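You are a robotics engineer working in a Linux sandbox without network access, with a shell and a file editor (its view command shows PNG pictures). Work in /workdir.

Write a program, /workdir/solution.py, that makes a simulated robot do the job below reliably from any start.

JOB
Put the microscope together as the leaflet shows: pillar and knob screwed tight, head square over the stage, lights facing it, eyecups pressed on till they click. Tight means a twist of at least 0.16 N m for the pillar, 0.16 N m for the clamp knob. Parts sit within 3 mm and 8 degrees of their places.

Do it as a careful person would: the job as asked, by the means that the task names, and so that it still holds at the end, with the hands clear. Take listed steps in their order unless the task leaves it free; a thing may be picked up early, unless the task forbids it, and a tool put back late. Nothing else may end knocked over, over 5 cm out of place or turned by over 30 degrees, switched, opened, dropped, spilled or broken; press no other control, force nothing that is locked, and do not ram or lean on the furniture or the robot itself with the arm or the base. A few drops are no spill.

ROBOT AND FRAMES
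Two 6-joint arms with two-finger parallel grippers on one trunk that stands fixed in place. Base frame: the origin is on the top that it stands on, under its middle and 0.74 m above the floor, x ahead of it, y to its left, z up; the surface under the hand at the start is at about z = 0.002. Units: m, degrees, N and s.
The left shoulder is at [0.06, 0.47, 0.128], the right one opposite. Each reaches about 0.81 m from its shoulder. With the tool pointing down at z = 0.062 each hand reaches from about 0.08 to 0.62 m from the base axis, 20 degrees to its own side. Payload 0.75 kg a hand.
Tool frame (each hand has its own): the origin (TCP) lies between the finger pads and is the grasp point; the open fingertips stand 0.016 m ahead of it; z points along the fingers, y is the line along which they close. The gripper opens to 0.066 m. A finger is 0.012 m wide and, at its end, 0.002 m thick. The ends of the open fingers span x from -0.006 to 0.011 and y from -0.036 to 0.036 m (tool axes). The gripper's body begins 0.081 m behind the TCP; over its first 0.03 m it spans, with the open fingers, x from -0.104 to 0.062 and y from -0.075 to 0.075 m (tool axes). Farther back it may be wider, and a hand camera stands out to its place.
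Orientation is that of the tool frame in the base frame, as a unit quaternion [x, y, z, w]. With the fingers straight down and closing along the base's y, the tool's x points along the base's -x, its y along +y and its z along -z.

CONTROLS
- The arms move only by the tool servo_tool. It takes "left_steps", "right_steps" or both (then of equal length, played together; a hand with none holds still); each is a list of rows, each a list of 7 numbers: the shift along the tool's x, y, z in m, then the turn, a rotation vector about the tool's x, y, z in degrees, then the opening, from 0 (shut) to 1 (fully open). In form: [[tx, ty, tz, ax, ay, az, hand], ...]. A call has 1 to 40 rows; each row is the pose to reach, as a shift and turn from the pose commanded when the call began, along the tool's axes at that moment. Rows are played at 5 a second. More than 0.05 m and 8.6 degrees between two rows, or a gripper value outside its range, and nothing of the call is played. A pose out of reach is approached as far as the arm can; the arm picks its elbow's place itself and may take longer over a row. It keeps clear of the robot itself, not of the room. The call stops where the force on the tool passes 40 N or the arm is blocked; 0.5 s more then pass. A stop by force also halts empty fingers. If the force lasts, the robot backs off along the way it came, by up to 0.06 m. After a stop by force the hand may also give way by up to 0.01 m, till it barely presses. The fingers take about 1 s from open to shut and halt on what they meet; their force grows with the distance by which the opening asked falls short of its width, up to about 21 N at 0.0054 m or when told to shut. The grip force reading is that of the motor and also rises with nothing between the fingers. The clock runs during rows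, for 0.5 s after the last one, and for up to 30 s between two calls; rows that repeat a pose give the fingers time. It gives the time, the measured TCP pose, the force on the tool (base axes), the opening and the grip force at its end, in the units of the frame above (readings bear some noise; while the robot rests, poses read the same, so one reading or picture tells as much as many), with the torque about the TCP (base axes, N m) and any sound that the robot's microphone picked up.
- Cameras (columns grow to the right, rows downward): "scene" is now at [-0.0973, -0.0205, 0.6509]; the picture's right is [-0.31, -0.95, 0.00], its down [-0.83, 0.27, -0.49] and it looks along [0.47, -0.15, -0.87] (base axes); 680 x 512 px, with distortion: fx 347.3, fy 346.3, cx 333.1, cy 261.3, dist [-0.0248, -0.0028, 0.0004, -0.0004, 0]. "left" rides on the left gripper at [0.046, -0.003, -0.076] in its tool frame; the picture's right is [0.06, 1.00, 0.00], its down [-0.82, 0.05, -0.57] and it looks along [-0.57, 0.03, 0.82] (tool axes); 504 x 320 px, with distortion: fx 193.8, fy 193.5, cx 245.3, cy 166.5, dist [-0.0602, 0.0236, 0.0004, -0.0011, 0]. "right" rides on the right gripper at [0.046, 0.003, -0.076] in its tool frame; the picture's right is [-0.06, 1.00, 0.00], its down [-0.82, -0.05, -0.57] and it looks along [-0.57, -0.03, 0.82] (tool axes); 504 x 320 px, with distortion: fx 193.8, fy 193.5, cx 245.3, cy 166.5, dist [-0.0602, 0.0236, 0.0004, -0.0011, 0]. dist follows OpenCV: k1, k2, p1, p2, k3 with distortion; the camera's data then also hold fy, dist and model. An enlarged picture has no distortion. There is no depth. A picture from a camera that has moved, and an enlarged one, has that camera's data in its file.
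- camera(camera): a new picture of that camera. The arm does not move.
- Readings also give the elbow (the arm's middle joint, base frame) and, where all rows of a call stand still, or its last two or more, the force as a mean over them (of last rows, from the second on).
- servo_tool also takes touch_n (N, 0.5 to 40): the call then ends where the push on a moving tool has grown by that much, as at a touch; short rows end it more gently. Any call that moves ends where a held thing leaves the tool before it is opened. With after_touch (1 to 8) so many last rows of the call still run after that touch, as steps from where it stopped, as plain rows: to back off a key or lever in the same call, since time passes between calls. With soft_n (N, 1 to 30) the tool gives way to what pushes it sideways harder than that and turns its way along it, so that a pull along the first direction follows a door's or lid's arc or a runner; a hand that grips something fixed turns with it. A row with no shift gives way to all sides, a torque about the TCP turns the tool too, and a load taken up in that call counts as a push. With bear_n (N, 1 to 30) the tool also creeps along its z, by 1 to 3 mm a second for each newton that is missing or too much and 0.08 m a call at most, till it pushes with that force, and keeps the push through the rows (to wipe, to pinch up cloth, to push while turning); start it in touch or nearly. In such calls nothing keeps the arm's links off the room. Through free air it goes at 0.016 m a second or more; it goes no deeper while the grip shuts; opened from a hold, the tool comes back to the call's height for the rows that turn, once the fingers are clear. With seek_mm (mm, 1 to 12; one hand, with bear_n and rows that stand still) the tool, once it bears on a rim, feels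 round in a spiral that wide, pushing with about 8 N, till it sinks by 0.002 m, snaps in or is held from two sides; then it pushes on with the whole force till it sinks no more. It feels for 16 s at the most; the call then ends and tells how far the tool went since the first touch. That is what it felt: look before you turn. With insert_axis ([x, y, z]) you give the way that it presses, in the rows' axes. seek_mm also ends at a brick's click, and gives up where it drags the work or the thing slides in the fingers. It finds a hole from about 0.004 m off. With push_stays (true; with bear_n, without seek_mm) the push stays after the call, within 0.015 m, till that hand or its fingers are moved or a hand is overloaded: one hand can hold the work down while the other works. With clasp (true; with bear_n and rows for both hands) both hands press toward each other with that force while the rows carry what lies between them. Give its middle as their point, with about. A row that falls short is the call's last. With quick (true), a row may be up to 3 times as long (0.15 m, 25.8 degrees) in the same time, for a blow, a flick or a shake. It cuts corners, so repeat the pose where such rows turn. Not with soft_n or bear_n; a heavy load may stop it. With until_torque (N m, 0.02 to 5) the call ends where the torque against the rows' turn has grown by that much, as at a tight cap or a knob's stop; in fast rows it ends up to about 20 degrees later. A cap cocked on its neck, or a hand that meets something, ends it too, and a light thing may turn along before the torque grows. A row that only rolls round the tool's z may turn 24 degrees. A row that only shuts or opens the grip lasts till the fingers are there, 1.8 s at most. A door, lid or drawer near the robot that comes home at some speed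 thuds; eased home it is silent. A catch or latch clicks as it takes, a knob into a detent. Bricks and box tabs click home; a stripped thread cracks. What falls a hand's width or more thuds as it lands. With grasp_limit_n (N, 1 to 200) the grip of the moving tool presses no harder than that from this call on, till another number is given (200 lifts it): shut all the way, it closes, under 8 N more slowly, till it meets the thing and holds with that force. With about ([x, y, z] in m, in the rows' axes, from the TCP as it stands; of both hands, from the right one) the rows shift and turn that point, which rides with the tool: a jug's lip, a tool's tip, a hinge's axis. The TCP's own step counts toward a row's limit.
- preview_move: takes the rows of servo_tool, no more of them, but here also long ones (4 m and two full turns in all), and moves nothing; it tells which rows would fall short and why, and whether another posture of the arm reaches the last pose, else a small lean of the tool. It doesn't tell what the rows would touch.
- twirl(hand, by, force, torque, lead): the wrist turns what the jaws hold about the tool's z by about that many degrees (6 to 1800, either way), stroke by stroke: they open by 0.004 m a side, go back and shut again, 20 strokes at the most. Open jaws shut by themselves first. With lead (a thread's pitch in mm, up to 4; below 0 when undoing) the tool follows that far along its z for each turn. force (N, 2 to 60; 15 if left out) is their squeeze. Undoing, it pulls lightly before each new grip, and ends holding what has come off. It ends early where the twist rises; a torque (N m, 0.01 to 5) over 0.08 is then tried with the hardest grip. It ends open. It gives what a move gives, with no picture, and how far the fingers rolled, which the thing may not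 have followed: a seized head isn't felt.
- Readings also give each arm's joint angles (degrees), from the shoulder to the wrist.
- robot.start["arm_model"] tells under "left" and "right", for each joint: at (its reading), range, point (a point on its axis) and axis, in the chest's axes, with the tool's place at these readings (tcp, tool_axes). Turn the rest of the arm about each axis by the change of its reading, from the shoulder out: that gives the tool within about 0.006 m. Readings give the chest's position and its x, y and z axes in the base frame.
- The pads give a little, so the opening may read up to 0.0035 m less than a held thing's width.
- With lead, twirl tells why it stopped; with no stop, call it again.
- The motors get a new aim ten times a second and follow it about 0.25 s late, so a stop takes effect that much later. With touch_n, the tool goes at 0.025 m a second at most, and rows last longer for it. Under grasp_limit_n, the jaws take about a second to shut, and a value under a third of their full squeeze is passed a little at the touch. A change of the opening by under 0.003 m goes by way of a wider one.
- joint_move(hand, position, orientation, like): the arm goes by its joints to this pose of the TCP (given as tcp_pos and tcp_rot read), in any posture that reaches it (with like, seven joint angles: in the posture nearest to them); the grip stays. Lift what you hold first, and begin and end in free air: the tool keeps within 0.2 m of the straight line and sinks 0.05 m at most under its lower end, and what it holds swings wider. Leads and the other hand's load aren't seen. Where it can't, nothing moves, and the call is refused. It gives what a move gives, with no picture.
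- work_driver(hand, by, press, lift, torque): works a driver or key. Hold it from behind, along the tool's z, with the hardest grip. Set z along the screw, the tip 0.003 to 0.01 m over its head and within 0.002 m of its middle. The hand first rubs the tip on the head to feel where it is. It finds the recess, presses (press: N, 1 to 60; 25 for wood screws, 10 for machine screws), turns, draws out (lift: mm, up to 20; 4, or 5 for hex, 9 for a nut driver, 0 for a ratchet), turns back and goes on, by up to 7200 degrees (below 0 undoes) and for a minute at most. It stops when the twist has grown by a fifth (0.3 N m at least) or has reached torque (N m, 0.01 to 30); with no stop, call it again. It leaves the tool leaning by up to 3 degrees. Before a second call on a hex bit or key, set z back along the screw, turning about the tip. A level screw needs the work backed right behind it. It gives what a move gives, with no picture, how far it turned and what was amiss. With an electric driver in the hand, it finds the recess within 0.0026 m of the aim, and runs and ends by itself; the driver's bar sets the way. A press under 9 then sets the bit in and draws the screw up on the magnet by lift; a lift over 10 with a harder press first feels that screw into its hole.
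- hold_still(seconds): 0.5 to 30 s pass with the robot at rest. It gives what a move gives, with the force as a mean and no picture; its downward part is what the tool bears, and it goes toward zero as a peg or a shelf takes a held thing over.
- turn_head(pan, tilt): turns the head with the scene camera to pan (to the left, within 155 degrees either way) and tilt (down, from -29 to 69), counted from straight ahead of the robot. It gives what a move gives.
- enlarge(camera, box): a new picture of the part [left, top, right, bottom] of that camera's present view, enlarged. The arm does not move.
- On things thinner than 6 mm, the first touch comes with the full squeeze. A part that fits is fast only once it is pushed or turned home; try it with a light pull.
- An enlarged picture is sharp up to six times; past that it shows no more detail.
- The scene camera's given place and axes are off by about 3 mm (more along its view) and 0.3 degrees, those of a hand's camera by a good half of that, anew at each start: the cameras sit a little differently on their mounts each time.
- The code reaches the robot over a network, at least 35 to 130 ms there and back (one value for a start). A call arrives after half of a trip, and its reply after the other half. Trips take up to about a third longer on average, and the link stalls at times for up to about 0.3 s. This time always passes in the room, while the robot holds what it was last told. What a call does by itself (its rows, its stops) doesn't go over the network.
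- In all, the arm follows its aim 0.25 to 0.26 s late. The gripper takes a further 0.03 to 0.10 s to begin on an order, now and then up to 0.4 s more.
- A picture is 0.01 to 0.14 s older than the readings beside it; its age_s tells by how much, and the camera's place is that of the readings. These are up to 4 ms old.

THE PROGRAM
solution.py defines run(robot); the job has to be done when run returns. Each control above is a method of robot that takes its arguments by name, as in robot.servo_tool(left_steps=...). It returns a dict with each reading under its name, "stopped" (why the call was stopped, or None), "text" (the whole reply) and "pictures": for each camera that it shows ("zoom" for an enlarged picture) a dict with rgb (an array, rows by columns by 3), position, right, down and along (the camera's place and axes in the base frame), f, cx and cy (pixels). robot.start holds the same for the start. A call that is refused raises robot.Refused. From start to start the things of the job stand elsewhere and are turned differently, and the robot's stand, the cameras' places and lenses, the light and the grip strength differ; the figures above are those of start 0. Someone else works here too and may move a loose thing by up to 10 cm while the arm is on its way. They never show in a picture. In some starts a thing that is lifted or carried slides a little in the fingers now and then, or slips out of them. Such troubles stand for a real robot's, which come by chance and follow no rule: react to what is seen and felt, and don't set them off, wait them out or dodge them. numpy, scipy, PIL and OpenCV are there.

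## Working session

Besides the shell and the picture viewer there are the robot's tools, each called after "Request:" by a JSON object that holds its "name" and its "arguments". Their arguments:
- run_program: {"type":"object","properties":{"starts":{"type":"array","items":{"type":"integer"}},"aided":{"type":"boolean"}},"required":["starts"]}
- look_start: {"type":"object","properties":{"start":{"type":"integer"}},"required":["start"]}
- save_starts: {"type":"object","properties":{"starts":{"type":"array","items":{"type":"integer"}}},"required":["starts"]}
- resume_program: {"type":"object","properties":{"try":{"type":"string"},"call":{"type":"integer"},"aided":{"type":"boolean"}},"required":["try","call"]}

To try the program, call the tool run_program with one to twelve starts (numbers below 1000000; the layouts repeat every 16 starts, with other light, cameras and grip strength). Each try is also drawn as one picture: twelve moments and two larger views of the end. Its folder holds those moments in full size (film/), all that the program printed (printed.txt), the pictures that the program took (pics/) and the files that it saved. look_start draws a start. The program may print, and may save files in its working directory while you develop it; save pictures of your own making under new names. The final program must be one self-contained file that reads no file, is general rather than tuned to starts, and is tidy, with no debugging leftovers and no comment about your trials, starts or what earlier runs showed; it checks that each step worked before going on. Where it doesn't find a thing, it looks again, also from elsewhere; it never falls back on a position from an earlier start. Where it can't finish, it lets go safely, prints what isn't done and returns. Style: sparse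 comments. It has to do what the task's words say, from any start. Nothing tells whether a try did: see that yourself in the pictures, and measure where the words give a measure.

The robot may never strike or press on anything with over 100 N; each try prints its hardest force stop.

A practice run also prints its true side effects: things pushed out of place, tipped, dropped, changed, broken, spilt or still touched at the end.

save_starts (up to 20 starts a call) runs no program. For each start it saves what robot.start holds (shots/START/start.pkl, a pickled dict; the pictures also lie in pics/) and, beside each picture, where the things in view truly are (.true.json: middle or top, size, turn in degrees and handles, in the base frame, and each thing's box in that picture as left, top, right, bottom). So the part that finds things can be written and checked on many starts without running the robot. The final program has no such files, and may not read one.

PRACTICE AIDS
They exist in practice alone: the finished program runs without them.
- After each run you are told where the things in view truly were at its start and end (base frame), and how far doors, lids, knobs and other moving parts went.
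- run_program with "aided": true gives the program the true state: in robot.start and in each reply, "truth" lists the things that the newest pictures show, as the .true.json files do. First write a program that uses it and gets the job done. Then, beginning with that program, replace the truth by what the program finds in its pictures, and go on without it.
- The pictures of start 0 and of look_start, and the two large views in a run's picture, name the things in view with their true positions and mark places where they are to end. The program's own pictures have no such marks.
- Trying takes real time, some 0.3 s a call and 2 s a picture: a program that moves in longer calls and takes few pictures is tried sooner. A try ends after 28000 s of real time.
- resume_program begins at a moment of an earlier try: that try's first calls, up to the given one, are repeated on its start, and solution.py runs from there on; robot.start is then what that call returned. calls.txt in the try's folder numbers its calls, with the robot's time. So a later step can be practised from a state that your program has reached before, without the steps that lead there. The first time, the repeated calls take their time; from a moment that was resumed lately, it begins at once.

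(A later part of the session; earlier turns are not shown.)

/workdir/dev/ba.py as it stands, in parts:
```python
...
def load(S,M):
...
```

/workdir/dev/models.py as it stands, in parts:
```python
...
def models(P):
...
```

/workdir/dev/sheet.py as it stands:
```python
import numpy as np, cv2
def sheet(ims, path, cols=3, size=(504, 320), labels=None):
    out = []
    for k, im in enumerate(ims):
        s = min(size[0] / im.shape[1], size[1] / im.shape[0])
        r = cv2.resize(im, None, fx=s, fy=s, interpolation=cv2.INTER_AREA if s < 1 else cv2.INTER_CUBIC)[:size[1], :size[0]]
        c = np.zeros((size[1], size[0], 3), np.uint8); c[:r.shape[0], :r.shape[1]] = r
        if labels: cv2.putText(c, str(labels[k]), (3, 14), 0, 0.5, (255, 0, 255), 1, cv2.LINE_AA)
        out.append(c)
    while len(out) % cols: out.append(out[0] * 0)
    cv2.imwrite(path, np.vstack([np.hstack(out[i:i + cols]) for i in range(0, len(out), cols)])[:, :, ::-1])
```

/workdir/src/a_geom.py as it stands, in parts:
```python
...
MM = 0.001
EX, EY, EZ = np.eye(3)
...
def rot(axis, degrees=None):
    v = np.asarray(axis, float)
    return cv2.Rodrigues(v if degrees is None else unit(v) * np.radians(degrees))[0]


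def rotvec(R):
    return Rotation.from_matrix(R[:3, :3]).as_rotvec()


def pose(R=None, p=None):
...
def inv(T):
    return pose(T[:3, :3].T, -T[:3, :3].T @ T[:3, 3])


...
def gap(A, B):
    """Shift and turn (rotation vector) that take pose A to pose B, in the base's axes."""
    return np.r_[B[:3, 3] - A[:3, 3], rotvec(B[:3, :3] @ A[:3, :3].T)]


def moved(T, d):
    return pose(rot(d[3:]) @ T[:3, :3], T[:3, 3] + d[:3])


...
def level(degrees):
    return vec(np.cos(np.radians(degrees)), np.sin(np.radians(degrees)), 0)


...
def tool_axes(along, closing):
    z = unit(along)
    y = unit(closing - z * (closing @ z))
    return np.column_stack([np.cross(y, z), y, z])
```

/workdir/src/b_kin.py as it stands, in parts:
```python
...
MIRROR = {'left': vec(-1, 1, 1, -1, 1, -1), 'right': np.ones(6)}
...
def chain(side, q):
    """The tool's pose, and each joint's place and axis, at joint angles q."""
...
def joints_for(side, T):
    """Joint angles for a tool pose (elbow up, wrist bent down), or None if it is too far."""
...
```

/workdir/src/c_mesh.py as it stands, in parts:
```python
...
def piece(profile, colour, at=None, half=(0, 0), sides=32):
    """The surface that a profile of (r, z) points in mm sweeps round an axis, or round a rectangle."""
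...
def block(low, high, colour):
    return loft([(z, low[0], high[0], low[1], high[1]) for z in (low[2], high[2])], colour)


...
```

```bash
cd /workdir && cat dev/lib.py dev/models.py dev/ba.py dev/ba_show.py dev/collect2.py
```

```text
import sys, pickle, json, glob, os, time
sys.path.insert(0, '/workdir/dev')
from sheet import sheet
for f in ('a_geom', 'b_kin', 'c_mesh', 'e_view'):
    exec(open(f'/workdir/src/{f}.py').read())
np.set_printoptions(precision=2, suppress=True, linewidth=170)
def draw(view, bodies, others=(), crop=None, k=2, gamma=0.7):
    im = (np.clip(view.rgb * 0.85, 0, 1) ** gamma * 255).astype(np.uint8)
    im = cv2.resize(im, None, fx=k, fy=k, interpolation=cv2.INTER_CUBIC)
    for b in bodies:
        o = Outline(view, b, list(bodies) + list(others), spacing=4, most=1500)
        o.search(3)
        for p, t, fa in zip(o.at, o.match(1.2)[1], o.faint):
            cv2.circle(im, tuple(np.round(((p + .5) * k - .5) * 16).astype(int)), 14, ((0, 255, 255) if fa else (0, 255, 0)) if t > .25 else ((255, 0, 255) if fa else (255, 0, 0)), -1, cv2.LINE_AA, 4)
    if crop is not None:
        p = view.project(apply(crop.T, crop.mesh.points)) * k
        lo = np.maximum(p.min(0) - 15 * k, 0).astype(int); hi = np.maximum(p.max(0) + 15 * k, lo + 5).astype(int)
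        c = im[lo[1]:hi[1], lo[0]:hi[0]]
        im = c if c.size else im
    return im
P0 = dict(
 b_h=16, b_r=22, b_y=-35, b_sy=60, ring_o=36, ring_i=31, ring_c=32, ring_z=20, disc_z=16.3, so_x=54, so_o=10, so_z=28, so_i=5.4, so_c=7, so_cz=26, so_f=16.2, so_r=4.5,
 boss_r=20, boss_z=21, stud_r=4, stud_z=33,
 pl_c=1.0, pl_r=30,
 l_p=5, l_z0=10, l_r=8, l_z1=34, l_z2=37, l_r2=5.5, l_n=3, l_z3=52, l_x4=3, l_z4=61, l_x5=9, l_z5=66, l_x6=14, l_z6=66, l_hx=11, l_hz=66, l_ha=120, l_hl=14, l_hr=7.5, l_hr0=5.5, l_hl0=3,
 p_r=15, p_z=100, p_r2=9.7, p_z2=140, p_r3=4, p_z3=148, p_c=1,
 k_sy=95, k_so=17, k_si=10.3, k_h=45, k_ro=31, k_ri=25, k_rz=18, k_bx=16, k_b0=28, k_b1=80, k_bz=44, k_ky=48, k_kz=22, k_kr=14, k_kx=28,
 h_r=24, h_z0=42, h_g0=10, h_g1=15, h_x=48, h_y=27.5, h_cr=12, h_z1=78, h_z2=81, h_c=3, h_tx=28, h_ty=0.01, h_tr=15, h_ti=11.8, h_tc=13, h_tcz=101,
 e_r=11.4, e_z0=16, e_kr=15, e_z1=32, e_tr=13, e_tz=38, e_t2=11.5, e_lr=8, e_h=40,
 n_r=10, n_z=9, n_R=16.8, n_z1=21, n_R1=15.5,
 c_r=16.5, c_z=11, c_R=18.5, c_I=15.3, c_i=13.5, c_h=19,
)
def models(P):
    g = type('P', (), P)
    M = {}
    sock = lambda x: piece([(g.so_r, g.b_h), (g.so_r, g.so_z), (g.so_r - g.so_o + g.so_c, g.so_z)], BLACK, shift(x, g.b_y, 0), (g.so_o - g.so_r,) * 2, 12)
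    def socket(x):
        rings, c = piece([(g.so_r, g.b_h), (g.so_r, g.so_z)], BLACK, shift(x, g.b_y, 0), (g.so_o - g.so_r,) * 2, 12)
        inner = [piece([(0.02, z), (0.02, z)], BLACK, shift(x, g.b_y, 0), (h, h), 12)[0][0] for h, z in ((g.so_c, g.so_z), (g.so_i, g.so_cz), (g.so_i, g.b_h))]
        return np.concatenate([rings, inner]), [BLACK] * 4
    M['base'] = Mesh(piece([(0, 0), (g.b_r, 0), (g.b_r, g.b_h), (0, g.b_h)], WHITE, None, (70 - g.b_r, 93 - g.b_r), 16),
        piece([(g.ring_o, g.b_h), (g.ring_o, g.ring_z), (g.ring_c, g.ring_z), (g.ring_i, g.ring_z - 1), (g.ring_i, g.disc_z), (0, g.disc_z)], [WHITE] * 4 + [BLACK], shift(0, g.b_y, 0)),
        socket(g.so_x), socket(-g.so_x),
        piece([(g.boss_r, g.b_h), (g.boss_r, g.boss_z), (g.stud_r, g.boss_z), (g.stud_r, g.stud_z), (0, g.stud_z)], [WHITE, WHITE, STEEL, STEEL], shift(0, g.b_sy, 0), sides=24))
    M['plate'] = Mesh(piece([(0, 0), (g.pl_r, 0), (g.pl_r, 8 - g.pl_c), (g.pl_r - g.pl_c, 8), (0, 8)], BLUE, sides=48))
    neck = [(0, 0, g.l_z2), (0, 0, g.l_z3), (g.l_x4, 0, g.l_z4), (g.l_x5, 0, g.l_z5), (g.l_x6, 0, g.l_z6)]
    M['light'] = Mesh(block((-g.l_p, -g.l_p, 0), (g.l_p, g.l_p, g.l_z0), STEEL),
        piece([(0, g.l_z0), (g.l_r, g.l_z0), (g.l_r, g.l_z1), (g.l_r2, g.l_z2), (0, g.l_z2)], BLACK, sides=24),
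        *[rod(a, b, g.l_n, STEEL) for a, b in zip(neck, neck[1:])],
        piece([(0, 0), (g.l_hr0, 0), (g.l_hr, g.l_hl0), (g.l_hr, g.l_hl), (g.l_hr - 2, g.l_hl), (0, g.l_hl)], [BLACK] * 4 + [STEEL], pose(rot(EY, g.l_ha), (g.l_hx, 0, g.l_hz)), sides=24))
    M['pillar'] = Mesh(piece([(0, 0), (g.p_r, 0), (g.p_r, g.p_z - g.p_c), (g.p_r - g.p_c, g.p_z), (g.p_r2, g.p_z), (g.p_r2, g.p_z2 - g.p_c), (g.p_r2 - g.p_c, g.p_z2), (g.p_r3, g.p_z2), (g.p_r3, g.p_z3), (0, g.p_z3)], STEEL))
    M['bracket'] = Mesh(piece([(g.k_si, 0), (g.k_so, 0), (g.k_so, g.k_h), (g.k_si, g.k_h), (g.k_si, 0)], WHITE, shift(0, g.k_sy, 0)),
        piece([(g.k_ri, 0), (g.k_ro, 0), (g.k_ro, g.k_rz), (g.k_ri, g.k_rz), (g.k_ri, 0)], WHITE),
        block((-g.k_bx, g.k_b0, 0), (g.k_bx, g.k_b1, g.k_bz), WHITE),
        *[rod((s * g.k_bx, g.k_ky, g.k_kz), (s * g.k_kx, g.k_ky, g.k_kz), g.k_kr, BLACK, 24) for s in (-1, 1)])
    M['head'] = Mesh(piece([(0, 0), (g.h_r, 0), (g.h_r, g.h_g0), (g.h_r, g.h_g1), (g.h_r, g.h_z0)], [BLACK, BLACK, GOLD, BLACK]),
        piece([(0, g.h_z0), (g.h_cr, g.h_z0), (g.h_cr, g.h_z1), (g.h_cr - g.h_c, g.h_z2), (0, g.h_z2)], WHITE, None, (g.h_x - g.h_cr, g.h_y - g.h_cr), 16),
        *[piece([(g.h_tr, g.h_z2), (g.h_tr, 103), (g.h_tc, 103), (g.h_ti, g.h_tcz), (g.h_ti, g.h_z2 + 1), (0, g.h_z2 + 1)], BLACK, shift(s * g.h_tx, g.h_ty, 0)) for s in (-1, 1)])
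    M['eyepiece'] = Mesh(piece([(0, 0), (g.e_r, 0), (g.e_r, g.e_z0), (g.e_kr, g.e_z0), (g.e_kr, g.e_z1), (g.e_tr, g.e_z1), (g.e_tr, g.e_tz), (g.e_t2, g.e_h), (g.e_lr, g.e_h), (0, g.e_h)], [STEEL] * 2 + [BLACK] * 6 + [BLUE]))
    M['knob'] = Mesh(piece([(0, 0), (g.n_r, 0), (g.n_r, g.n_z), (g.n_R, g.n_z), (g.n_R, g.n_z1), (g.n_R1, 23), (0, 23)], BLACK))
    M['eyecup'] = Mesh(piece([(g.c_i, 0), (g.c_r, 0), (g.c_r, g.c_z), (g.c_R, g.c_h), (g.c_I, g.c_h), (g.c_i, g.c_z), (g.c_i, 0)], BLACK))
    return M
FINGER = [(-81, -25, 22, 5.7, 21.5), (-61, -25, 23, 5.7, 21.5), (-54, -26, 29, 5, 21), (-47, -24, 27, 4.4, 19), (-41, -22, 20.5, 3.8, 17), (16.3, -2.5, 7.7, 0, 2.6)]
FING = [Mesh(loft(FINGER, ROBOT)), Mesh(loft([(z, a, b, -d, -c) for z, a, b, c, d in FINGER], ROBOT))]
KIND={'microscope base':'base','gooseneck light':'light','stage plate':'plate','focus bracket':'bracket','microscope head':'head','eyepiece':'eyepiece','pillar':'pillar','clamp knob':'knob','eyecup':'eyecup'}
exec(open('/workdir/dev/lib.py').read()); exec(open('/workdir/dev/models.py').read())
P,sets=pickle.load(open('/workdir/dev/ba.pkl','rb'))
for k in P0: P.setdefault(k,P0[k])
P={k:P[k] for k in P0}
P.update(eval(sys.argv[2]) if len(sys.argv)>2 else {})
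names=list(P); NP=len(names)
def load(S,M):
    D=pickle.load(open(S['file'],'rb'))
    if 'log' in D: pics=D['log'][0]['pics'][1:]; hands=D['log'][1:]
    else: pics=[z for t,z in D['zooms']]+D['tiles']; hands=[]
    cam=Body(None,S['cam']); B=[Body(M[k],T,kind=k) for k,T,t in S['bodies']]
    for b,(k,T,t) in zip(B,S['bodies']): b.t=t
    views=[(View(p,cam,S['white']),[]) for p in pics]; HB=[]
    for e,h in zip(hands,S['hands']):
        hand=Body(None,h['T']); hc=Body(None,h['cam'],hand); HB.append(hand)
        fing=[Body(FING[0],shift(0,.033,0),hand),Body(FING[1],shift(0,-.033,0),hand)]
        views+=[(View(p,hc,h['white']),fing) for p in e['pics']]
    return cam,B,HB,views
if __name__=='__main__':
  for reach in eval(sys.argv[1]):
    M=models(P); dV={}
    for i,n in enumerate(names):
        M2=models({**P,n:P[n]+0.01})
        for k in M:
            d=(M2[k].points-M[k].points)/0.01
            if np.abs(d).max()>1e-9: dV.setdefault(k,[]).append((i,d))
    HP=np.eye(NP)/0.7**2; rP=np.zeros(NP); back=[]; sup={}
    for S in sets:
        cam,B,HB,views=load(S,M); mov=[cam]+B+HB; n=6*len(mov)
        H=np.zeros((n+NP,)*2); r=np.zeros(n+NP)
        for k,b in enumerate(mov):
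            s=slice(6*k,6*k+6); g=np.zeros(6)
            if b is cam: I=doubt(4,.4); g=gap(b.T,S['cam0'])
            elif b in HB: I=doubt(5,2)
            else:
                c=vec(*b.t['centre'])
                if b.t['tilt']==0:
                    c[2]=b.t['foot_top_z'][0]+b.mesh.middle[2]
                    R=rot(EZ,b.t['yaw']); g=gap(b.T,pose(R,c-R@b.mesh.middle)); I=doubt((.4,.4,.1),(.05,.05,.5))
                else: I=doubt(2,4)
            H[s,s]=I; r[s]=I@g
        for v,fing in views:
            for b in B:
                if not v.shows(v.project(b.middle),-100) or (b.middle-v.eye)@v.camera.T[:3,2]<.05: continue
                o=Outline(v,b,B+fing)
                if len(o.at)<10: continue
                sc=v.scale(b.middle)*MM; R_=max(reach*sc,3); o.search(R_); blur=max(.4*R_,.9)
                f,c=o.support(max(1.2,.35*sc)); sup.setdefault(b.kind,[]).append(f/max(c,1))
                if f<.35*c: continue
                way,tr=o.match(blur); J,g=slopes(o,mov); JP=np.zeros((len(way),NP)); gl=g@b.T[:3,:3]
                for i,d in dV[b.kind]: JP[:,i]=np.sum(gl*(d[o.edges[:,0]]*(1-o.share)+d[o.edges[:,1]]*o.share),1)
                J=np.hstack([J,JP]); w=tr/(1+(.3*sc)**2)
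                H+=J.T@(J*w[:,None]); r+=J.T@(w*way)
        A=np.linalg.inv(H[:n,:n]); HP+=H[n:,n:]-H[n:,:n]@A@H[:n,n:]; rP+=r[n:]-H[n:,:n]@A@r[:n]
        back.append((A@r[:n],A@H[:n,n:]))
    dP=np.linalg.solve(HP,rP)
    for S,(a,Bm) in zip(sets,back):
        d=(a-Bm@dP).reshape(-1,6); nb=len(S['bodies'])
        S['cam']=moved(S['cam'],d[0]); S['bodies']=[(k,moved(T,x),t) for (k,T,t),x in zip(S['bodies'],d[1:])]
        for h,x in zip(S['hands'],d[1+nb:]): h['T']=moved(h['T'],x)
    for n_,d in zip(names,dP): P[n_]+=float(d)
    print(reach,{k:round(float(np.median(v)),2) for k,v in sup.items()},flush=True)
  sd=np.sqrt(np.diag(np.linalg.inv(HP)))
  print(', '.join(f'{n}={P[n]:.2f}'+('?' if s>.15 else '') for n,s in zip(names,sd)))
  pickle.dump((P,sets),open('/workdir/dev/ba.pkl','wb'))
import sys; want=sys.argv[1].split(','); count=int(sys.argv[2]); sys.argv=sys.argv[:1]
__name__='x'; exec(open('/workdir/dev/ba.py').read())
M=models(P); C={k:[] for k in want}
for S in sets:
    if not S['hands']: continue
    cam,B,HB,views=load(S,M)
    for v,f in views:
        for b in B:
            if b.kind in want and v.shows(v.project(b.middle),40) and (b.middle-v.eye)@v.camera.T[:3,2]>.05:
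                n=len(Outline(v,b,B+f,most=3000).at); C[b.kind].append((n,id(v.camera),draw(v,[b],B+f,crop=b)))
ims=[]
for k in want:
    seen=set()
    for n,c,im in sorted(C[k],key=lambda x:-x[0]):
        if c not in seen and len(seen)<count: seen.add(c); ims.append(im)
sheet(ims,'/tmp/a.png',4,(390,340))


import pickle, os
def run(robot):
    def go(side, T, hold=0):
        m = joints_for(side, T) * MIRROR[side]
        r = robot.joint_move(hand=side, position=T[:3, 3].tolist(), orientation=Rotation.from_matrix(T[:3, :3]).as_quat().tolist(), like=[m[0], m[1], 0, *m[2:]])
        return robot.hold_still(seconds=hold) if hold else r
    def T_(p, tilt, az, roll=0):
        z = -EZ * np.cos(np.radians(tilt)) + level(az) * np.sin(np.radians(tilt))
        return pose(tool_axes(z, level(az + 90)) @ rot(EZ, roll), p)
    def zoom(cam, pic, P, pad):
        C = (np.array(P) - pic['position']) @ np.array([pic['right'], pic['down'], pic['along']]).T
        uv = C[:, :2] / C[:, 2:] * pic['f'] + [pic['cx'], pic['cy']]
        H, W = pic['rgb'].shape[:2]
        lo = np.clip(uv.min(0) - pad, 0, [W, H]); hi = np.clip(uv.max(0) + pad, 0, [W, H])
        return robot.enlarge(camera=cam, box=[int(lo[0]), int(lo[1]), int(hi[0]), int(hi[1])])['pictures']['zoom']
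    for side, p, az in (('left', [0.25, 0.55, 0.3], 20), ('right', [0.2, -0.68, 0.3], -55)):
        q = vec(*robot.start[side + '_tcp_pos']) - SHOULDER[side]; q[2] = 0; q = SHOULDER[side] + 0.38 * unit(q); q[2] = 0.3
        go(side, T_(q, 0, 0)); go(side, T_(p, 0, az))
    robot.turn_head(pan=-22, tilt=56)
    r = robot.camera(camera='scene'); sc = r['pictures']['scene']
    out = {'scene': sc, 'truth': r['truth'], 'tiles': [], 'zooms': [], 'start': {k: robot.start['pictures'][k] for k in ('left', 'right')}}
    P = np.array([[x, y, z] for x in (0.04, 0.6) for y in (-0.6, 0.27) for z in (0, 0.1)])
    C = (P - sc['position']) @ np.array([sc['right'], sc['down'], sc['along']]).T
    uv = C[:, :2] / C[:, 2:] * sc['f'] + [sc['cx'], sc['cy']]
    lo, hi = np.maximum(uv.min(0), 0), np.minimum(uv.max(0), [680, 512])
    xs, ys = np.linspace(lo[0], hi[0], 4), np.linspace(lo[1], hi[1], 4)
    for i in range(3):
        for j in range(3):
            out['tiles'].append(robot.enlarge(camera='scene', box=[int(max(xs[i] - 3, 0)), int(max(ys[j] - 3, 0)), int(min(xs[i + 1] + 3, 680)), int(min(ys[j + 1] + 3, 512))])['pictures']['zoom'])
    for t in r['truth']:
        if t['name'] in ('microscope base', 'gooseneck light', 'focus bracket', 'microscope head', 'pillar'):
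            out['zooms'].append((t, zoom('scene', sc, [t['centre']], 45)))
    if os.getcwd().endswith(('start0', 'start2')):
        out['hand'] = []
        for side, s in (('right', -1), ('left', 1)):
            go(side, T_([0.2, s * 0.2, 0.25], 0, -s * 60))
            go(side, T_([0.2, s * 0.2, 0.25], 45, -s * 0 + (0), 0), 1)
            for w in (1, 0.75, 0.5, 0.25, 0):
                r = robot.servo_tool(**{side + '_steps': [[0, 0, 0, 0, 0, 0, w]] * 3})
                p = robot.camera(camera=side)['pictures'][side]
                out['hand'].append((side, r, p, robot.enlarge(camera=side, box=[160, 80, 340, 194])['pictures']['zoom']))
            robot.servo_tool(**{side + '_steps': [[0, 0, 0, 0, 0, 0, 1]]})
            if side == 'right':
                out['seen'] = []
                for tilt, az, roll in ((0, 20, 0), (0, 20, 90), (0, 20, -90), (40, -15, 0), (40, -15, 90), (40, -15, -90), (40, -15, -170), (60, 70, 90), (60, 70, 0)):
                    try:
                        r = go(side, T_([0.3, -0.15, 0.25], tilt, az, roll), 1)
                    except robot.Refused as e:
                        print(e); continue
                    T = pose(Rotation.from_quat(r[side + '_tcp_rot']).as_matrix(), r[side + '_tcp_pos'])
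                    out['seen'].append((r, zoom('scene', sc, apply(T, np.array([[0, 0, 0.02], [0, 0, -0.14]])), 50)))
            go(side, T_([0.2, s * 0.68, 0.3], 0, s * 55))
    pickle.dump(out, open('data.pkl', 'wb'))
```

```bash
cd /workdir && python - <<'E'
import re
s=open('dev/models.py').read()
s=s.replace("k_sy=95,","k_r0=8, k_b2=0.5, k_k0=16, k_sy=95,")
s=s.replace("piece([(g.k_ri, 0), (g.k_ro, 0), (g.k_ro, g.k_rz), (g.k_ri, g.k_rz), (g.k_ri, 0)], WHITE)","piece([(g.k_ri, g.k_r0), (g.k_ro, g.k_r0), (g.k_ro, g.k_rz), (g.k_ri, g.k_rz), (g.k_ri, g.k_r0)], WHITE)")
s=s.replace("block((-g.k_bx, g.k_b0, 0)","block((-g.k_bx, g.k_b0, g.k_b2)")
s=s.replace("rod((s * g.k_bx, g.k_ky","rod((s * g.k_k0, g.k_ky")
open('dev/models.py','w').write(s)
E
time python dev/ba.py "(2,1.5,1,1)" "dict(k_ro=31,k_ri=25.5,k_rz=27,k_r0=8.5,l_n=2.5)" && python dev/ba_show.py bracket,light,eyecup 4
```

```text
2 {'base': 0.98, 'light': 0.9, 'eyepiece': 0.93, 'pillar': 0.95, 'knob': 1.0, 'eyecup': 0.73, 'plate': 1.0, 'bracket': 0.74, 'head': 0.95}
1.5 {'base': 0.98, 'light': 0.9, 'eyepiece': 0.93, 'pillar': 0.95, 'knob': 1.0, 'eyecup': 0.73, 'plate': 1.0, 'bracket': 0.81, 'head': 0.95}
1 {'base': 0.97, 'light': 0.9, 'eyepiece': 0.93, 'pillar': 0.95, 'knob': 1.0, 'eyecup': 0.73, 'plate': 1.0, 'bracket': 0.87, 'head': 0.94}
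1 {'base': 0.97, 'light': 0.9, 'eyepiece': 0.93, 'pillar': 0.95, 'knob': 1.0, 'eyecup': 0.73, 'plate': 1.0, 'bracket': 0.88, 'head': 0.95}
b_h=17.00, b_r=21.58, b_y=-35.10, b_sy=61.90, ring_o=36.41, ring_i=30.97, ring_c=30.36, ring_z=18.21, disc_z=17.79?, so_x=54.09, so_o=9.89, so_z=28.44, so_i=5.77?, so_c=5.34, so_cz=26.58?, so_f=16.20?, so_r=5.50, boss_r=20.21, boss_z=19.97, stud_r=4.79, stud_z=29.80, pl_c=-0.14, pl_r=29.66, l_p=4.76, l_z0=9.95, l_r=7.77, l_z1=33.86, l_z2=36.78, l_r2=5.06, l_n=2.75, l_z3=54.27, l_x4=3.83, l_z4=62.33, l_x5=9.78, l_z5=64.17, l_x6=13.67?, l_z6=63.60?, l_hx=9.15, l_hz=64.84, l_ha=127.91?, l_hl=14.78, l_hr=6.87, l_hr0=4.37, l_hl0=4.06, p_r=14.93, p_z=95.13, p_r2=9.96, p_z2=137.95, p_r3=3.07, p_z3=147.96, p_c=0.37, k_r0=13.40, k_b2=0.90, k_k0=15.90, k_sy=97.06, k_so=17.05, k_si=10.22, k_h=44.45, k_ro=30.97, k_ri=25.40, k_rz=30.03, k_bx=15.81, k_b0=28.40, k_b1=82.50, k_bz=43.38, k_ky=47.25, k_kz=23.61, k_kr=13.79, k_kx=28.50, h_r=24.33, h_z0=42.32, h_g0=10.52, h_g1=14.93, h_x=47.97, h_y=27.46, h_cr=15.90, h_z1=74.60, h_z2=79.68, h_c=5.03, h_tx=30.97, h_ty=0.01, h_tr=14.85, h_ti=10.66, h_tc=12.73, h_tcz=94.88?, e_r=11.33, e_z0=18.80, e_kr=14.70, e_z1=32.77, e_tr=12.88, e_tz=37.29, e_t2=11.83, e_lr=7.98, e_h=39.04, n_r=9.85, n_z=12.08, n_R=16.54, n_z1=21.02?, n_R1=16.61, c_r=16.55, c_z=4.65?, c_R=18.98, c_I=15.47, c_i=13.77, c_h=18.79
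real	0m58.067s
user	1m36.410s
sys	0m4.420s
```

View /tmp/a.png

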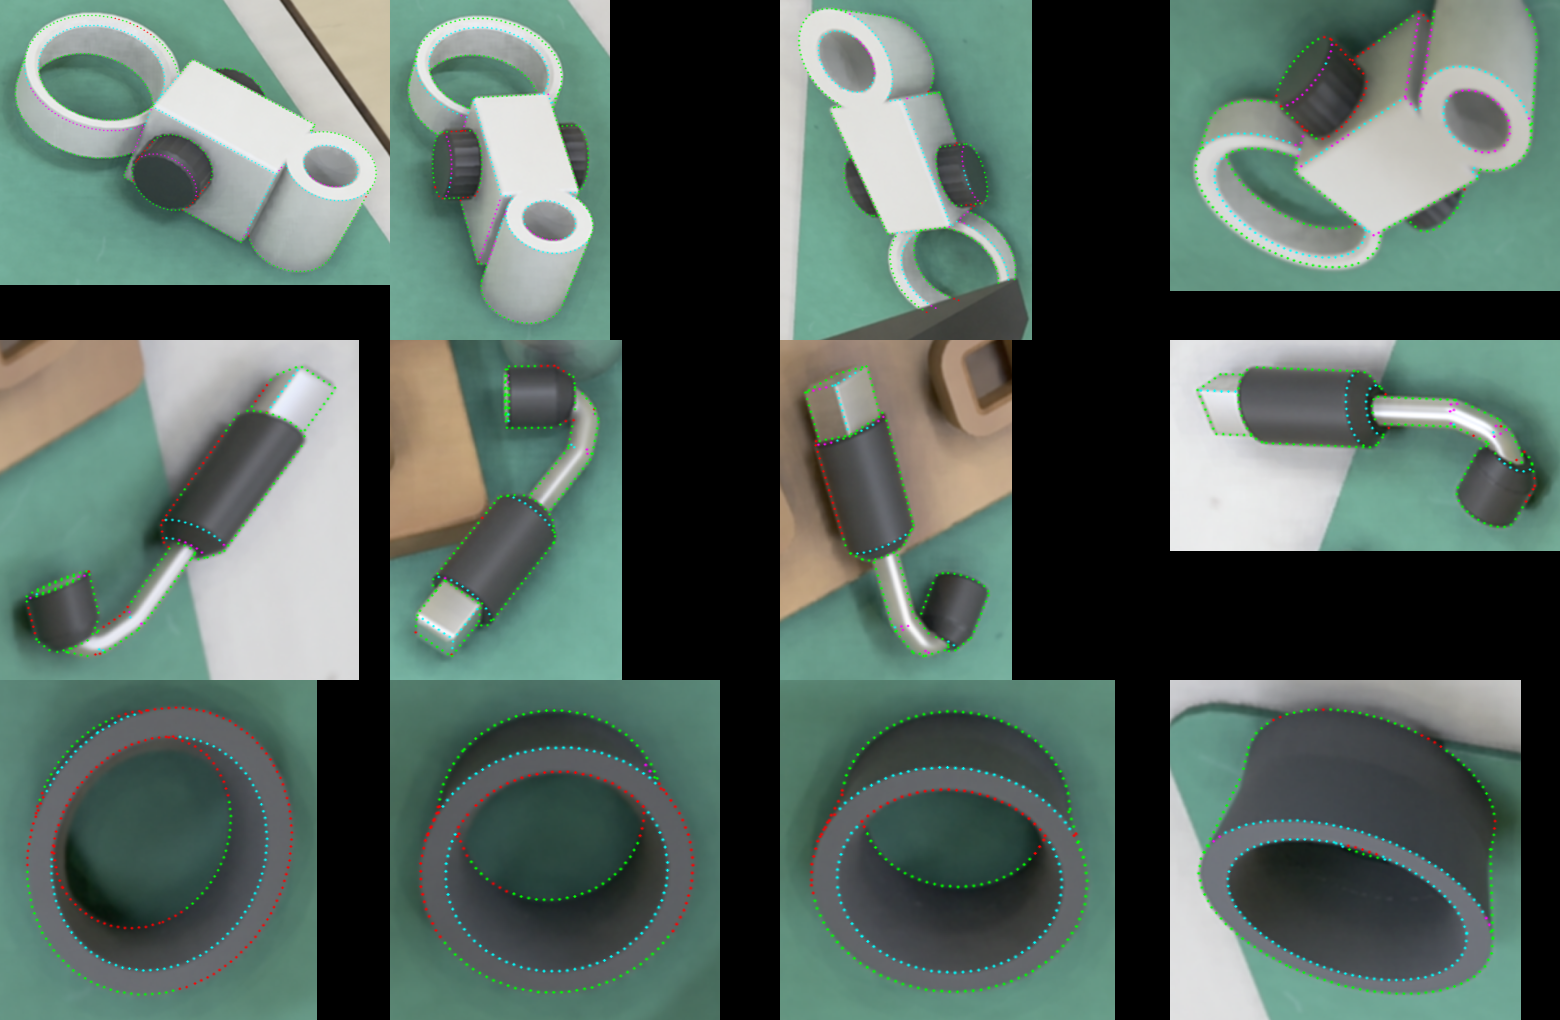

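```bash
cd /workdir && cat > dev/exp1.py <<'E'


import pickle
def run(robot):
    side='right'
    rng=np.random.default_rng(1)
    def go(T):
        m = joints_for(side, T) * MIRROR[side]
        return robot.joint_move(hand=side, position=T[:3, 3].tolist(), orientation=Rotation.from_matrix(T[:3, :3]).as_quat().tolist(), like=[m[0], m[1], 0, *m[2:]])
    def T_(p, tilt, az, roll=0):
        z = -EZ * np.cos(np.radians(tilt)) + level(az) * np.sin(np.radians(tilt))
        return pose(tool_axes(z, level(az + 90)) @ rot(EZ, roll), p)
    log=[]
    for T in (T_([0.28,-0.25,0.22],0,40), T_([0.4,-0.45,0.2],35,70,30)):
        r=go(T); log.append(('jm',T,r))
        for k in range(3): log.append(('hold',T,robot.hold_still(seconds=1)))
        T0=T
        for k in range(36):
            s=[1,3,10,20][k%4]
            d=np.r_[rng.normal(size=3)*s*MM, np.radians(rng.normal(size=3)*s*.2)]
            N=moved(T,d+0.3*gap(T,T0)*(s>5))
            D=inv(T)@N
            n=3
            rows=[list(D[:3,3]*i/n)+list(np.degrees(rotvec(D))*i/n)+[1] for i in range(1,n+1)]
            r=robot.servo_tool(right_steps=rows); T=N
            log.append(('servo',T,r))
            if k%3==0: log.append(('hold',T,robot.hold_still(seconds=1)))
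    print(r['text'])
    pickle.dump(log,open('data.pkl','wb'))
E
cat src/a_geom.py src/b_kin.py dev/exp1.py > solution.py
cat > /tmp/e.py <<'E'
exec(open('/workdir/dev/lib.py').read())
P,sets=pickle.load(open('/workdir/dev/ba.pkl','rb'))
for S in sets:
    if not S['hands']: continue
    D=pickle.load(open(S['file'],'rb'))
    print(S['file'])
    for e,h in zip(D['log'][1:],S['hands']):
        side=e['cam']; r=e['read']
        q=np.delete(r[side+'_joint angles'],2)*MIRROR[side]
        T,pl,ax=chain(side,q)
        J=np.vstack([np.cross(ax,T[:3,3]-pl).T,ax.T])
        g=gap(T,h['T'])
        print(side[0],np.round(q),'g',np.round(g[:3]*1000,1),np.round(np.degrees(g[3:]),1),'dq',np.round(np.degrees(np.linalg.solve(J,g)),1))
E
python /tmp/e.py
```

```text
/workdir/runs/004_start0/data.pkl
r [ 27. -22. 118.   0.  85.  -2.] g [-3.2  4.7 -0.1] [3.1 0.5 0.9] dq [-1.1 -0.8  0.7  2.9 -0.9 -2.3]
r [ 38. -10. 107.   0.  83. 158.] g [-2.5  3.3  0.4] [2.5 0.8 0.8] dq [-0.8 -0.6  0.5  2.5 -0.8 -2. ]
r [-17. -46. 139.  32.  75. -72.] g [2.5 1.2 5.3] [ 2.1 -2.4  0.5] dq [-2.8 -0.4  0.3  3.5  0.6 -3.9]
r [ 54.  36.  43.   0. 102.  -6.] g [-2.7  1.6  0.3] [2.6 1.6 1.7] dq [-0.7 -1.5  2.6  2.8 -2.3 -1.9]
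r [  -1.   23.   80.   17.  108. -150.] g [1.2 1.3 0.6] [ 3.7 -1.3  0.1] dq [-1.1 -0.4  0.8  2.5 -1.  -2.6]
l [-58.  20.  69.  -0.  92.   2.] g [ 6.8 12.2  1.4] [ 3.6  2.3 -2.2] dq [ 1.5  1.8 -2.9  0.1  5.4  3.7]
l [-34.  -9. 132. -48.  38.  80.] g [ 0.3  3.  -0.9] [ 0.6  1.6 -3.6] dq [ 2.   1.5 -1.8  0.4  4.9  3. ]
l [-73.   9. 102. -15.  22.  19.] g [  7.1  10.7 -10.1] [ 4.  -0.1 -2.4] dq [ 1.9  0.3 -0.4 -3.2  4.7  6.4]
r [ 48.   1.  96.   0.  85. -86.] g [-4.4  2.5  0.4] [2.7 1.6 0.9] dq [-0.9 -0.9  1.   3.  -1.1 -2.1]
r [  35.    8.   67.   -0.  106. -100.] g [-1.9  1.4  0.2] [2.9 1.  1.8] dq [-1.2 -0.8  1.   3.  -1.1 -2.2]
r [48.  2. 95.  0. 85.  3.] g [-4.6  3.2  0.9] [3.  1.1 1. ] dq [-0.7 -1.1  1.2  2.8 -1.5 -2. ]
r [ 35.   8.  67.   0. 106. -10.] g [-3.5  1.8  0.7] [3.2 0.6 1.8] dq [-1.  -1.4  1.7  3.  -1.6 -2. ]
r [48.  2. 95.  0. 85. 63.] g [-4.5  3.5  0.7] [2.6 1.  0.9] dq [-0.5 -0.9  1.   2.5 -1.3 -1.7]
r [ 35.   8.  67.   0. 106.  50.] g [-2.1  1.8  0.8] [3.  0.5 1.9] dq [-1.  -1.1  1.3  2.8 -1.5 -2.1]
r [ 48.   2.  95.   0.  85. 143.] g [-2.3  3.6  0.7] [2.3 1.4 0.9] dq [-0.7 -0.3  0.2  2.5 -0.7 -1.9]
r [ 35.   8.  67.   0. 106. 130.] g [-0.2  2.4 -0.5] [2.4 0.9 1.7] dq [-0.9 -0.3  0.4  2.5 -0.8 -2. ]
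r [ 72. -17. 116. -29.  75.  78.] g [-7.   0.6 -3.8] [0.9 1.9 1. ] dq [ 0.  -0.8  0.8  2.1 -0.9 -1. ]
r [ 83. -20. 113. -30.  85. -95.] g [-7.9 -0.7 -4. ] [0.  2.6 1.1] dq [-0.  -0.5  0.3  2.6 -0.2 -1.3]
r [ 10. -13. 112.  30.  78. -85.] g [1.3 1.7 4. ] [ 3.1 -1.1  0.3] dq [-1.4 -0.5  0.7  3.1 -0.5 -2.8]
r [  0. -14. 108.  30.  88.  89.] g [2.4 1.8 4. ] [ 2.6 -1.8  0.3] dq [-1.2 -0.5  0.5  2.6 -0.7 -2.4]
l [-66.  26.  60.  -2.  71. -56.] g [ 6.8 13.2 -4.8] [ 4.4  0.9 -2.1] dq [ 1.4  1.3 -2.3 -0.5  5.5  3.6]
l [-66.  26.  60.  -2.  70.   4.] g [ 8.  12.4 -4.5] [ 4.3  0.8 -2.1] dq [ 1.4  1.4 -2.6 -0.5  5.5  3.7]
l [-66.  26.  60.  -2.  70.  64.] g [ 8.2 11.7 -4.9] [ 4.1  0.7 -2.3] dq [ 1.4  1.4 -2.4 -0.5  5.2  3.9]
l [-66.  26.  60.  -1.  70. 153.] g [ 6.7 11.1 -5.1] [ 4.2  0.8 -2.3] dq [ 1.3  1.6 -2.7 -0.6  5.4  3.7]
/workdir/runs/004_start9/data.pkl
r [ 27. -22. 118.  -0.  85.  -3.] g [-0.4 -1.   1.8] [-0.1  0.7  1.6] dq [-0.3  0.3 -0.5  0.2  1.  -1.9]
r [ 38. -10. 107.   0.  83. 158.] g [ 0.5 -2.1  1.6] [-0.4  0.8  1.5] dq [-0.5  0.4 -0.7  0.2  1.2 -2.1]
r [-18. -46. 139.  33.  76. -73.] g [-0.3 -1.   1.7] [ 0.2 -0.2  1.6] dq [-1.4  0.6 -0.5  0.8  1.4 -2.7]
r [ 54.  36.  44.   0. 102.  -6.] g [ 0.1 -3.4  0.6] [-0.2  0.4  1.6] dq [-0.3 -0.5  0.8  0.2  0.  -1.9]
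r [  -1.   23.   80.   17.  108. -149.] g [ 1.3 -2.3  3.7] [1.2 0.2 1.4] dq [-0.4  0.5 -1.3  0.2  1.5 -1.8]
l [-58.  20.  69.  -0.  92.   2.] g [3.1 3.7 0.4] [ 0.4  0.6 -0.6] dq [ 0.7  0.2 -0.3 -0.3  0.8  1.3]
l [-34.  -9. 132. -48.  39.  80.] g [1.9 0.7 1.9] [-0.3  0.1 -0.5] dq [ 0.7  0.1 -0.4 -0.4  1.   1. ]
l [-73.   9. 102. -14.  22.  17.] g [ 4.5  2.8 -1.2] [ 0.6 -0.3 -0.1] dq [ 0.7 -0.   0.  -0.4  0.6  1.1]
r [ 48.   1.  96.   0.  85. -86.] g [-0.8 -3.   1.5] [-0.3  0.7  1.6] dq [-0.4 -0.1 -0.1  0.3  0.9 -2. ]
r [  35.    8.   67.   -0.  106. -100.] g [-0.5 -1.8  2.9] [-0.3  0.7  1.6] dq [-0.2  0.4 -1.1  0.1  1.4 -1.8]
r [48.  2. 95. -0. 85.  3.] g [ 0.1 -1.7  2.5] [-0.4  0.5  1.6] dq [-0.2  0.1 -0.6  0.   1.1 -1.8]
r [ 35.   8.  67.  -0. 106. -10.] g [ 0.3 -1.7  1.6] [-0.2  0.7  1.6] dq [-0.4  0.5 -1.   0.3  1.2 -1.9]
r [48.  2. 95.  0. 85. 63.] g [ 0.4 -1.7  2.5] [-0.4  0.5  1.6] dq [-0.3  0.2 -0.7  0.1  1.2 -1.8]
r [ 35.   8.  67.   0. 106.  50.] g [-0.7 -1.6  1.9] [-0.3  0.4  1.6] dq [-0.1  0.2 -0.6 -0.1  0.9 -1.7]
r [ 48.   2.  95.   0.  85. 143.] g [ 1.  -1.9  1.3] [-0.8  0.6  1.5] dq [-0.2  0.4 -0.8 -0.1  1.3 -1.7]
r [ 35.   8.  67.   0. 106. 130.] g [ 1.  -1.2  1.5] [-0.5  0.9  1.6] dq [-0.3  0.9 -1.5  0.1  1.6 -1.8]
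r [ 72. -17. 115. -29.  75.  78.] g [-1.  -2.7  0.5] [-1.4  0.   0.9] dq [ 0.2 -0.1 -0.  -0.2  1.  -1.4]
r [ 83. -19. 113. -30.  85. -95.] g [-1.  -3.3  0.5] [-1.7  0.2  0.9] dq [ 0.1  0.  -0.2  0.1  1.2 -1.6]
r [ 10. -14. 112.  30.  78. -85.] g [-0.8 -2.   1.8] [ 0.5 -0.2  1.7] dq [-0.7  0.1 -0.3  0.5  1.1 -2.2]
r [  0. -14. 108.  30.  88.  88.] g [ 1.6 -2.3  2.7] [0.3 0.  1.7] dq [-0.6  0.8 -1.2  0.2  1.5 -1.8]
l [-67.  26.  61.  -2.  70. -56.] g [ 2.3  5.3 -0.8] [ 1.2  0.1 -0.4] dq [ 0.4 -0.1 -0.   0.1  1.2  0.9]
l [-67.  26.  60.  -1.  71.   3.] g [ 3.5  3.5 -0.3] [ 0.6  0.  -0.5] dq [ 0.5  0.  -0.1 -0.2  0.7  1.1]
l [-67.  26.  60.  -2.  70.  64.] g [2.  2.  0.3] [ 0.4  0.4 -0.5] dq [ 0.5  0.2 -0.5 -0.6  0.8  1. ]
l [-67.  26.  60.  -2.  70. 154.] g [-1.7  2.6 -0. ] [ 0.8  0.8 -0.7] dq [ 0.2  0.1 -0.5 -0.7  1.4  0.9]
```

Request:
{"name": "run_program", "arguments": {"starts": [0,9], "aided": true}}

```text
start 0: the program ran to its end; ended at 137 s after 104 calls; force stops 0; side effects: none; picture: runs/007_start0/film.png
truly, at the start (base frame, m): microscope base middle [0.345, -0.195, 0.019], turned -90.0 degrees; gooseneck light middle [0.256, -0.064, 0.011], turned 39.0 degrees; gooseneck light middle [0.307, -0.017, 0.015], turned 171.0 degrees; stage plate middle [0.093, -0.092, 0.004], turned 170.0 degrees; focus bracket middle [0.333, -0.456, 0.025], turned 123.0 degrees; microscope head middle [0.15, -0.322, 0.052], turned 162.0 degrees; eyepiece middle [0.456, -0.302, 0.022], turned 15.0 degrees; eyepiece middle [0.56, -0.412, 0.022], turned 26.0 degrees; pillar middle [0.299, -0.092, 0.076], turned -88.0 degrees; clamp knob middle [0.371, 0.036, 0.014], turned -83.0 degrees; eyecup middle [0.447, 0.041, 0.012], turned -33.0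 degrees; eyecup middle [0.238, 0.095, 0.012], turned -125.0 degrees; keypad middle [0.308, 0.54, 0.015], turned -87.0 degrees; back cover middle [0.452, 0.34, 0.008], turned -2.0 degrees; earpiece middle [0.354, 0.311, 0.015], turned -90.0 degrees; display middle [0.308, 0.62, 0.015], turned -94.0 degrees
truly, at the end (base frame, m): microscope base middle [0.345, -0.195, 0.019], turned -90.0 degrees; gooseneck light middle [0.256, -0.064, 0.011], turned 39.0 degrees; gooseneck light middle [0.307, -0.017, 0.015], turned 171.0 degrees; stage plate middle [0.093, -0.092, 0.004], turned 170.0 degrees; focus bracket middle [0.333, -0.456, 0.025], turned 123.0 degrees; microscope head middle [0.15, -0.322, 0.052], turned 162.0 degrees; eyepiece middle [0.456, -0.302, 0.022], turned 15.0 degrees; eyepiece middle [0.56, -0.412, 0.022], turned 26.0 degrees; pillar middle [0.299, -0.092, 0.076], turned -88.0 degrees; clamp knob middle [0.371, 0.036, 0.014], turned -83.0 degrees; eyecup middle [0.447, 0.041, 0.012], turned -33.0 degrees; eyecup middle [0.238, 0.095, 0.012], turned -125.0 degrees; keypad middle [0.308, 0.54, 0.015], turned -87.0 degrees; back cover middle [0.452, 0.34, 0.008], turned -2.0 degrees; earpiece middle [0.354, 0.311, 0.015], turned -90.0 degrees; display middle [0.308, 0.62, 0.015], turned -94.0 degrees
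time_s: 137.0
left_tcp_pos: [0.3943, 0.47, 0.2015]
left_tcp_rot: [0.003, 1.0, 0.003, -0.01]
left_force: [0.2, 0.6, 0.8]
left_torque: [-0.02, -0.01, 0.02]
left_grip_width: 0.066
left_finger_force: 0.0
left_joint angles: [0.2, -3.8, 0.0, 99.5, -0.3, 85.4, -0.1]
left_elbow: [0.1021, 0.471, 0.43]
right_tcp_pos: [0.4086, -0.4333, 0.179]
right_tcp_rot: [-0.293, 0.902, 0.286, 0.137]
right_force: [-4.6, 2.8, -1.9]
right_torque: [0.01, -0.07, -0.01]
right_grip_width: 0.066
right_finger_force: 0.0
right_joint angles: [-13.9, -0.6, 0.0, 108.0, 37.3, 79.8, -59.1]
right_elbow: [0.1123, -0.4853, 0.4308]
right joints allow a turn about the tool's z of: [230.0, -110.0]
chest position: [0.0002, 0.0, 0.1281]
chest axes: [[1.0, 0.0, 0.0], [0.0, 1.0, 0.0], [0.0, 0.0, 1.0]]
head pan, tilt: [-18.1, 60.5]

start 9: the program ran to its end; ended at 134 s after 104 calls; force stops 0; side effects: none; picture: runs/007_start9/film.png
truly, at the start (base frame, m): microscope base middle [0.31, -0.181, 0.019], turned -100.0 degrees; gooseneck light middle [0.216, 0.007, 0.009], turned -58.0 degrees; gooseneck light middle [0.5, -0.018, 0.01], turned -14.0 degrees; stage plate middle [0.131, 0.005, 0.004], turned -110.0 degrees; focus bracket middle [0.381, -0.435, 0.025], turned 75.0 degrees; microscope head middle [0.172, -0.342, 0.052], turned -20.0 degrees; eyepiece middle [0.22, -0.431, 0.022], turned -146.0 degrees; eyepiece middle [0.275, -0.34, 0.022], turned 31.0 degrees; pillar middle [0.458, 0.046, 0.076], turned 157.0 degrees; clamp knob middle [0.339, 0.044, 0.014], turned 161.0 degrees; eyecup middle [0.337, -0.307, 0.012], turned -101.0 degrees; eyecup middle [0.476, -0.304, 0.012], turned -156.0 degrees; keypad middle [0.308, 0.54, 0.015], turned -87.0 degrees; back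 cover middle [0.452, 0.34, 0.008], turned -2.0 degrees; earpiece middle [0.354, 0.311, 0.015], turned -90.0 degrees; display middle [0.308, 0.62, 0.015], turned -94.0 degrees
truly, at the end (base frame, m): microscope base middle [0.31, -0.181, 0.019], turned -100.0 degrees; gooseneck light middle [0.216, 0.007, 0.009], turned -58.0 degrees; gooseneck light middle [0.5, -0.018, 0.01], turned -14.0 degrees; stage plate middle [0.131, 0.005, 0.004], turned -110.0 degrees; focus bracket middle [0.381, -0.435, 0.025], turned 75.0 degrees; microscope head middle [0.172, -0.342, 0.052], turned -20.0 degrees; eyepiece middle [0.22, -0.431, 0.022], turned -146.0 degrees; eyepiece middle [0.275, -0.34, 0.022], turned 31.0 degrees; pillar middle [0.458, 0.046, 0.076], turned 157.0 degrees; clamp knob middle [0.339, 0.044, 0.014], turned 161.0 degrees; eyecup middle [0.337, -0.307, 0.012], turned -101.0 degrees; eyecup middle [0.476, -0.304, 0.012], turned -156.0 degrees; keypad middle [0.308, 0.54, 0.015], turned -87.0 degrees; back cover middle [0.452, 0.34, 0.008], turned -2.0 degrees; earpiece middle [0.354, 0.311, 0.015], turned -90.0 degrees; black banana plug middle [0.46, -0.613, 0.005], turned -90.0 degrees
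time_s: 133.7
left_tcp_pos: [0.3943, 0.4686, 0.2016]
left_tcp_rot: [0.001, 1.0, 0.003, -0.01]
left_force: [-0.4, 0.0, -1.2]
left_torque: [0.02, 0.03, 0.01]
left_grip_width: 0.066
left_finger_force: 0.0
left_joint angles: [0.4, -3.8, 0.0, 99.5, -0.3, 85.4, 0.3]
left_elbow: [0.1006, 0.469, 0.4308]
right_tcp_pos: [0.4091, -0.4337, 0.1785]
right_tcp_rot: [-0.291, 0.902, 0.288, 0.136]
right_force: [-4.0, 0.8, -1.1]
right_torque: [0.02, -0.06, 0.01]
right_grip_width: 0.0659
right_finger_force: 0.1
right_joint angles: [-14.0, -0.3, 0.0, 107.9, 37.4, 80.0, -59.0]
right_elbow: [0.1188, -0.4833, 0.4261]
right joints allow a turn about the tool's z of: [230.0, -110.0]
chest position: [0.0001, 0.0001, 0.1281]
chest axes: [[1.0, 0.0, 0.0], [0.0, 1.0, 0.0], [0.0, 0.0, 1.0]]
head pan, tilt: [-19.1, 55.9]
```

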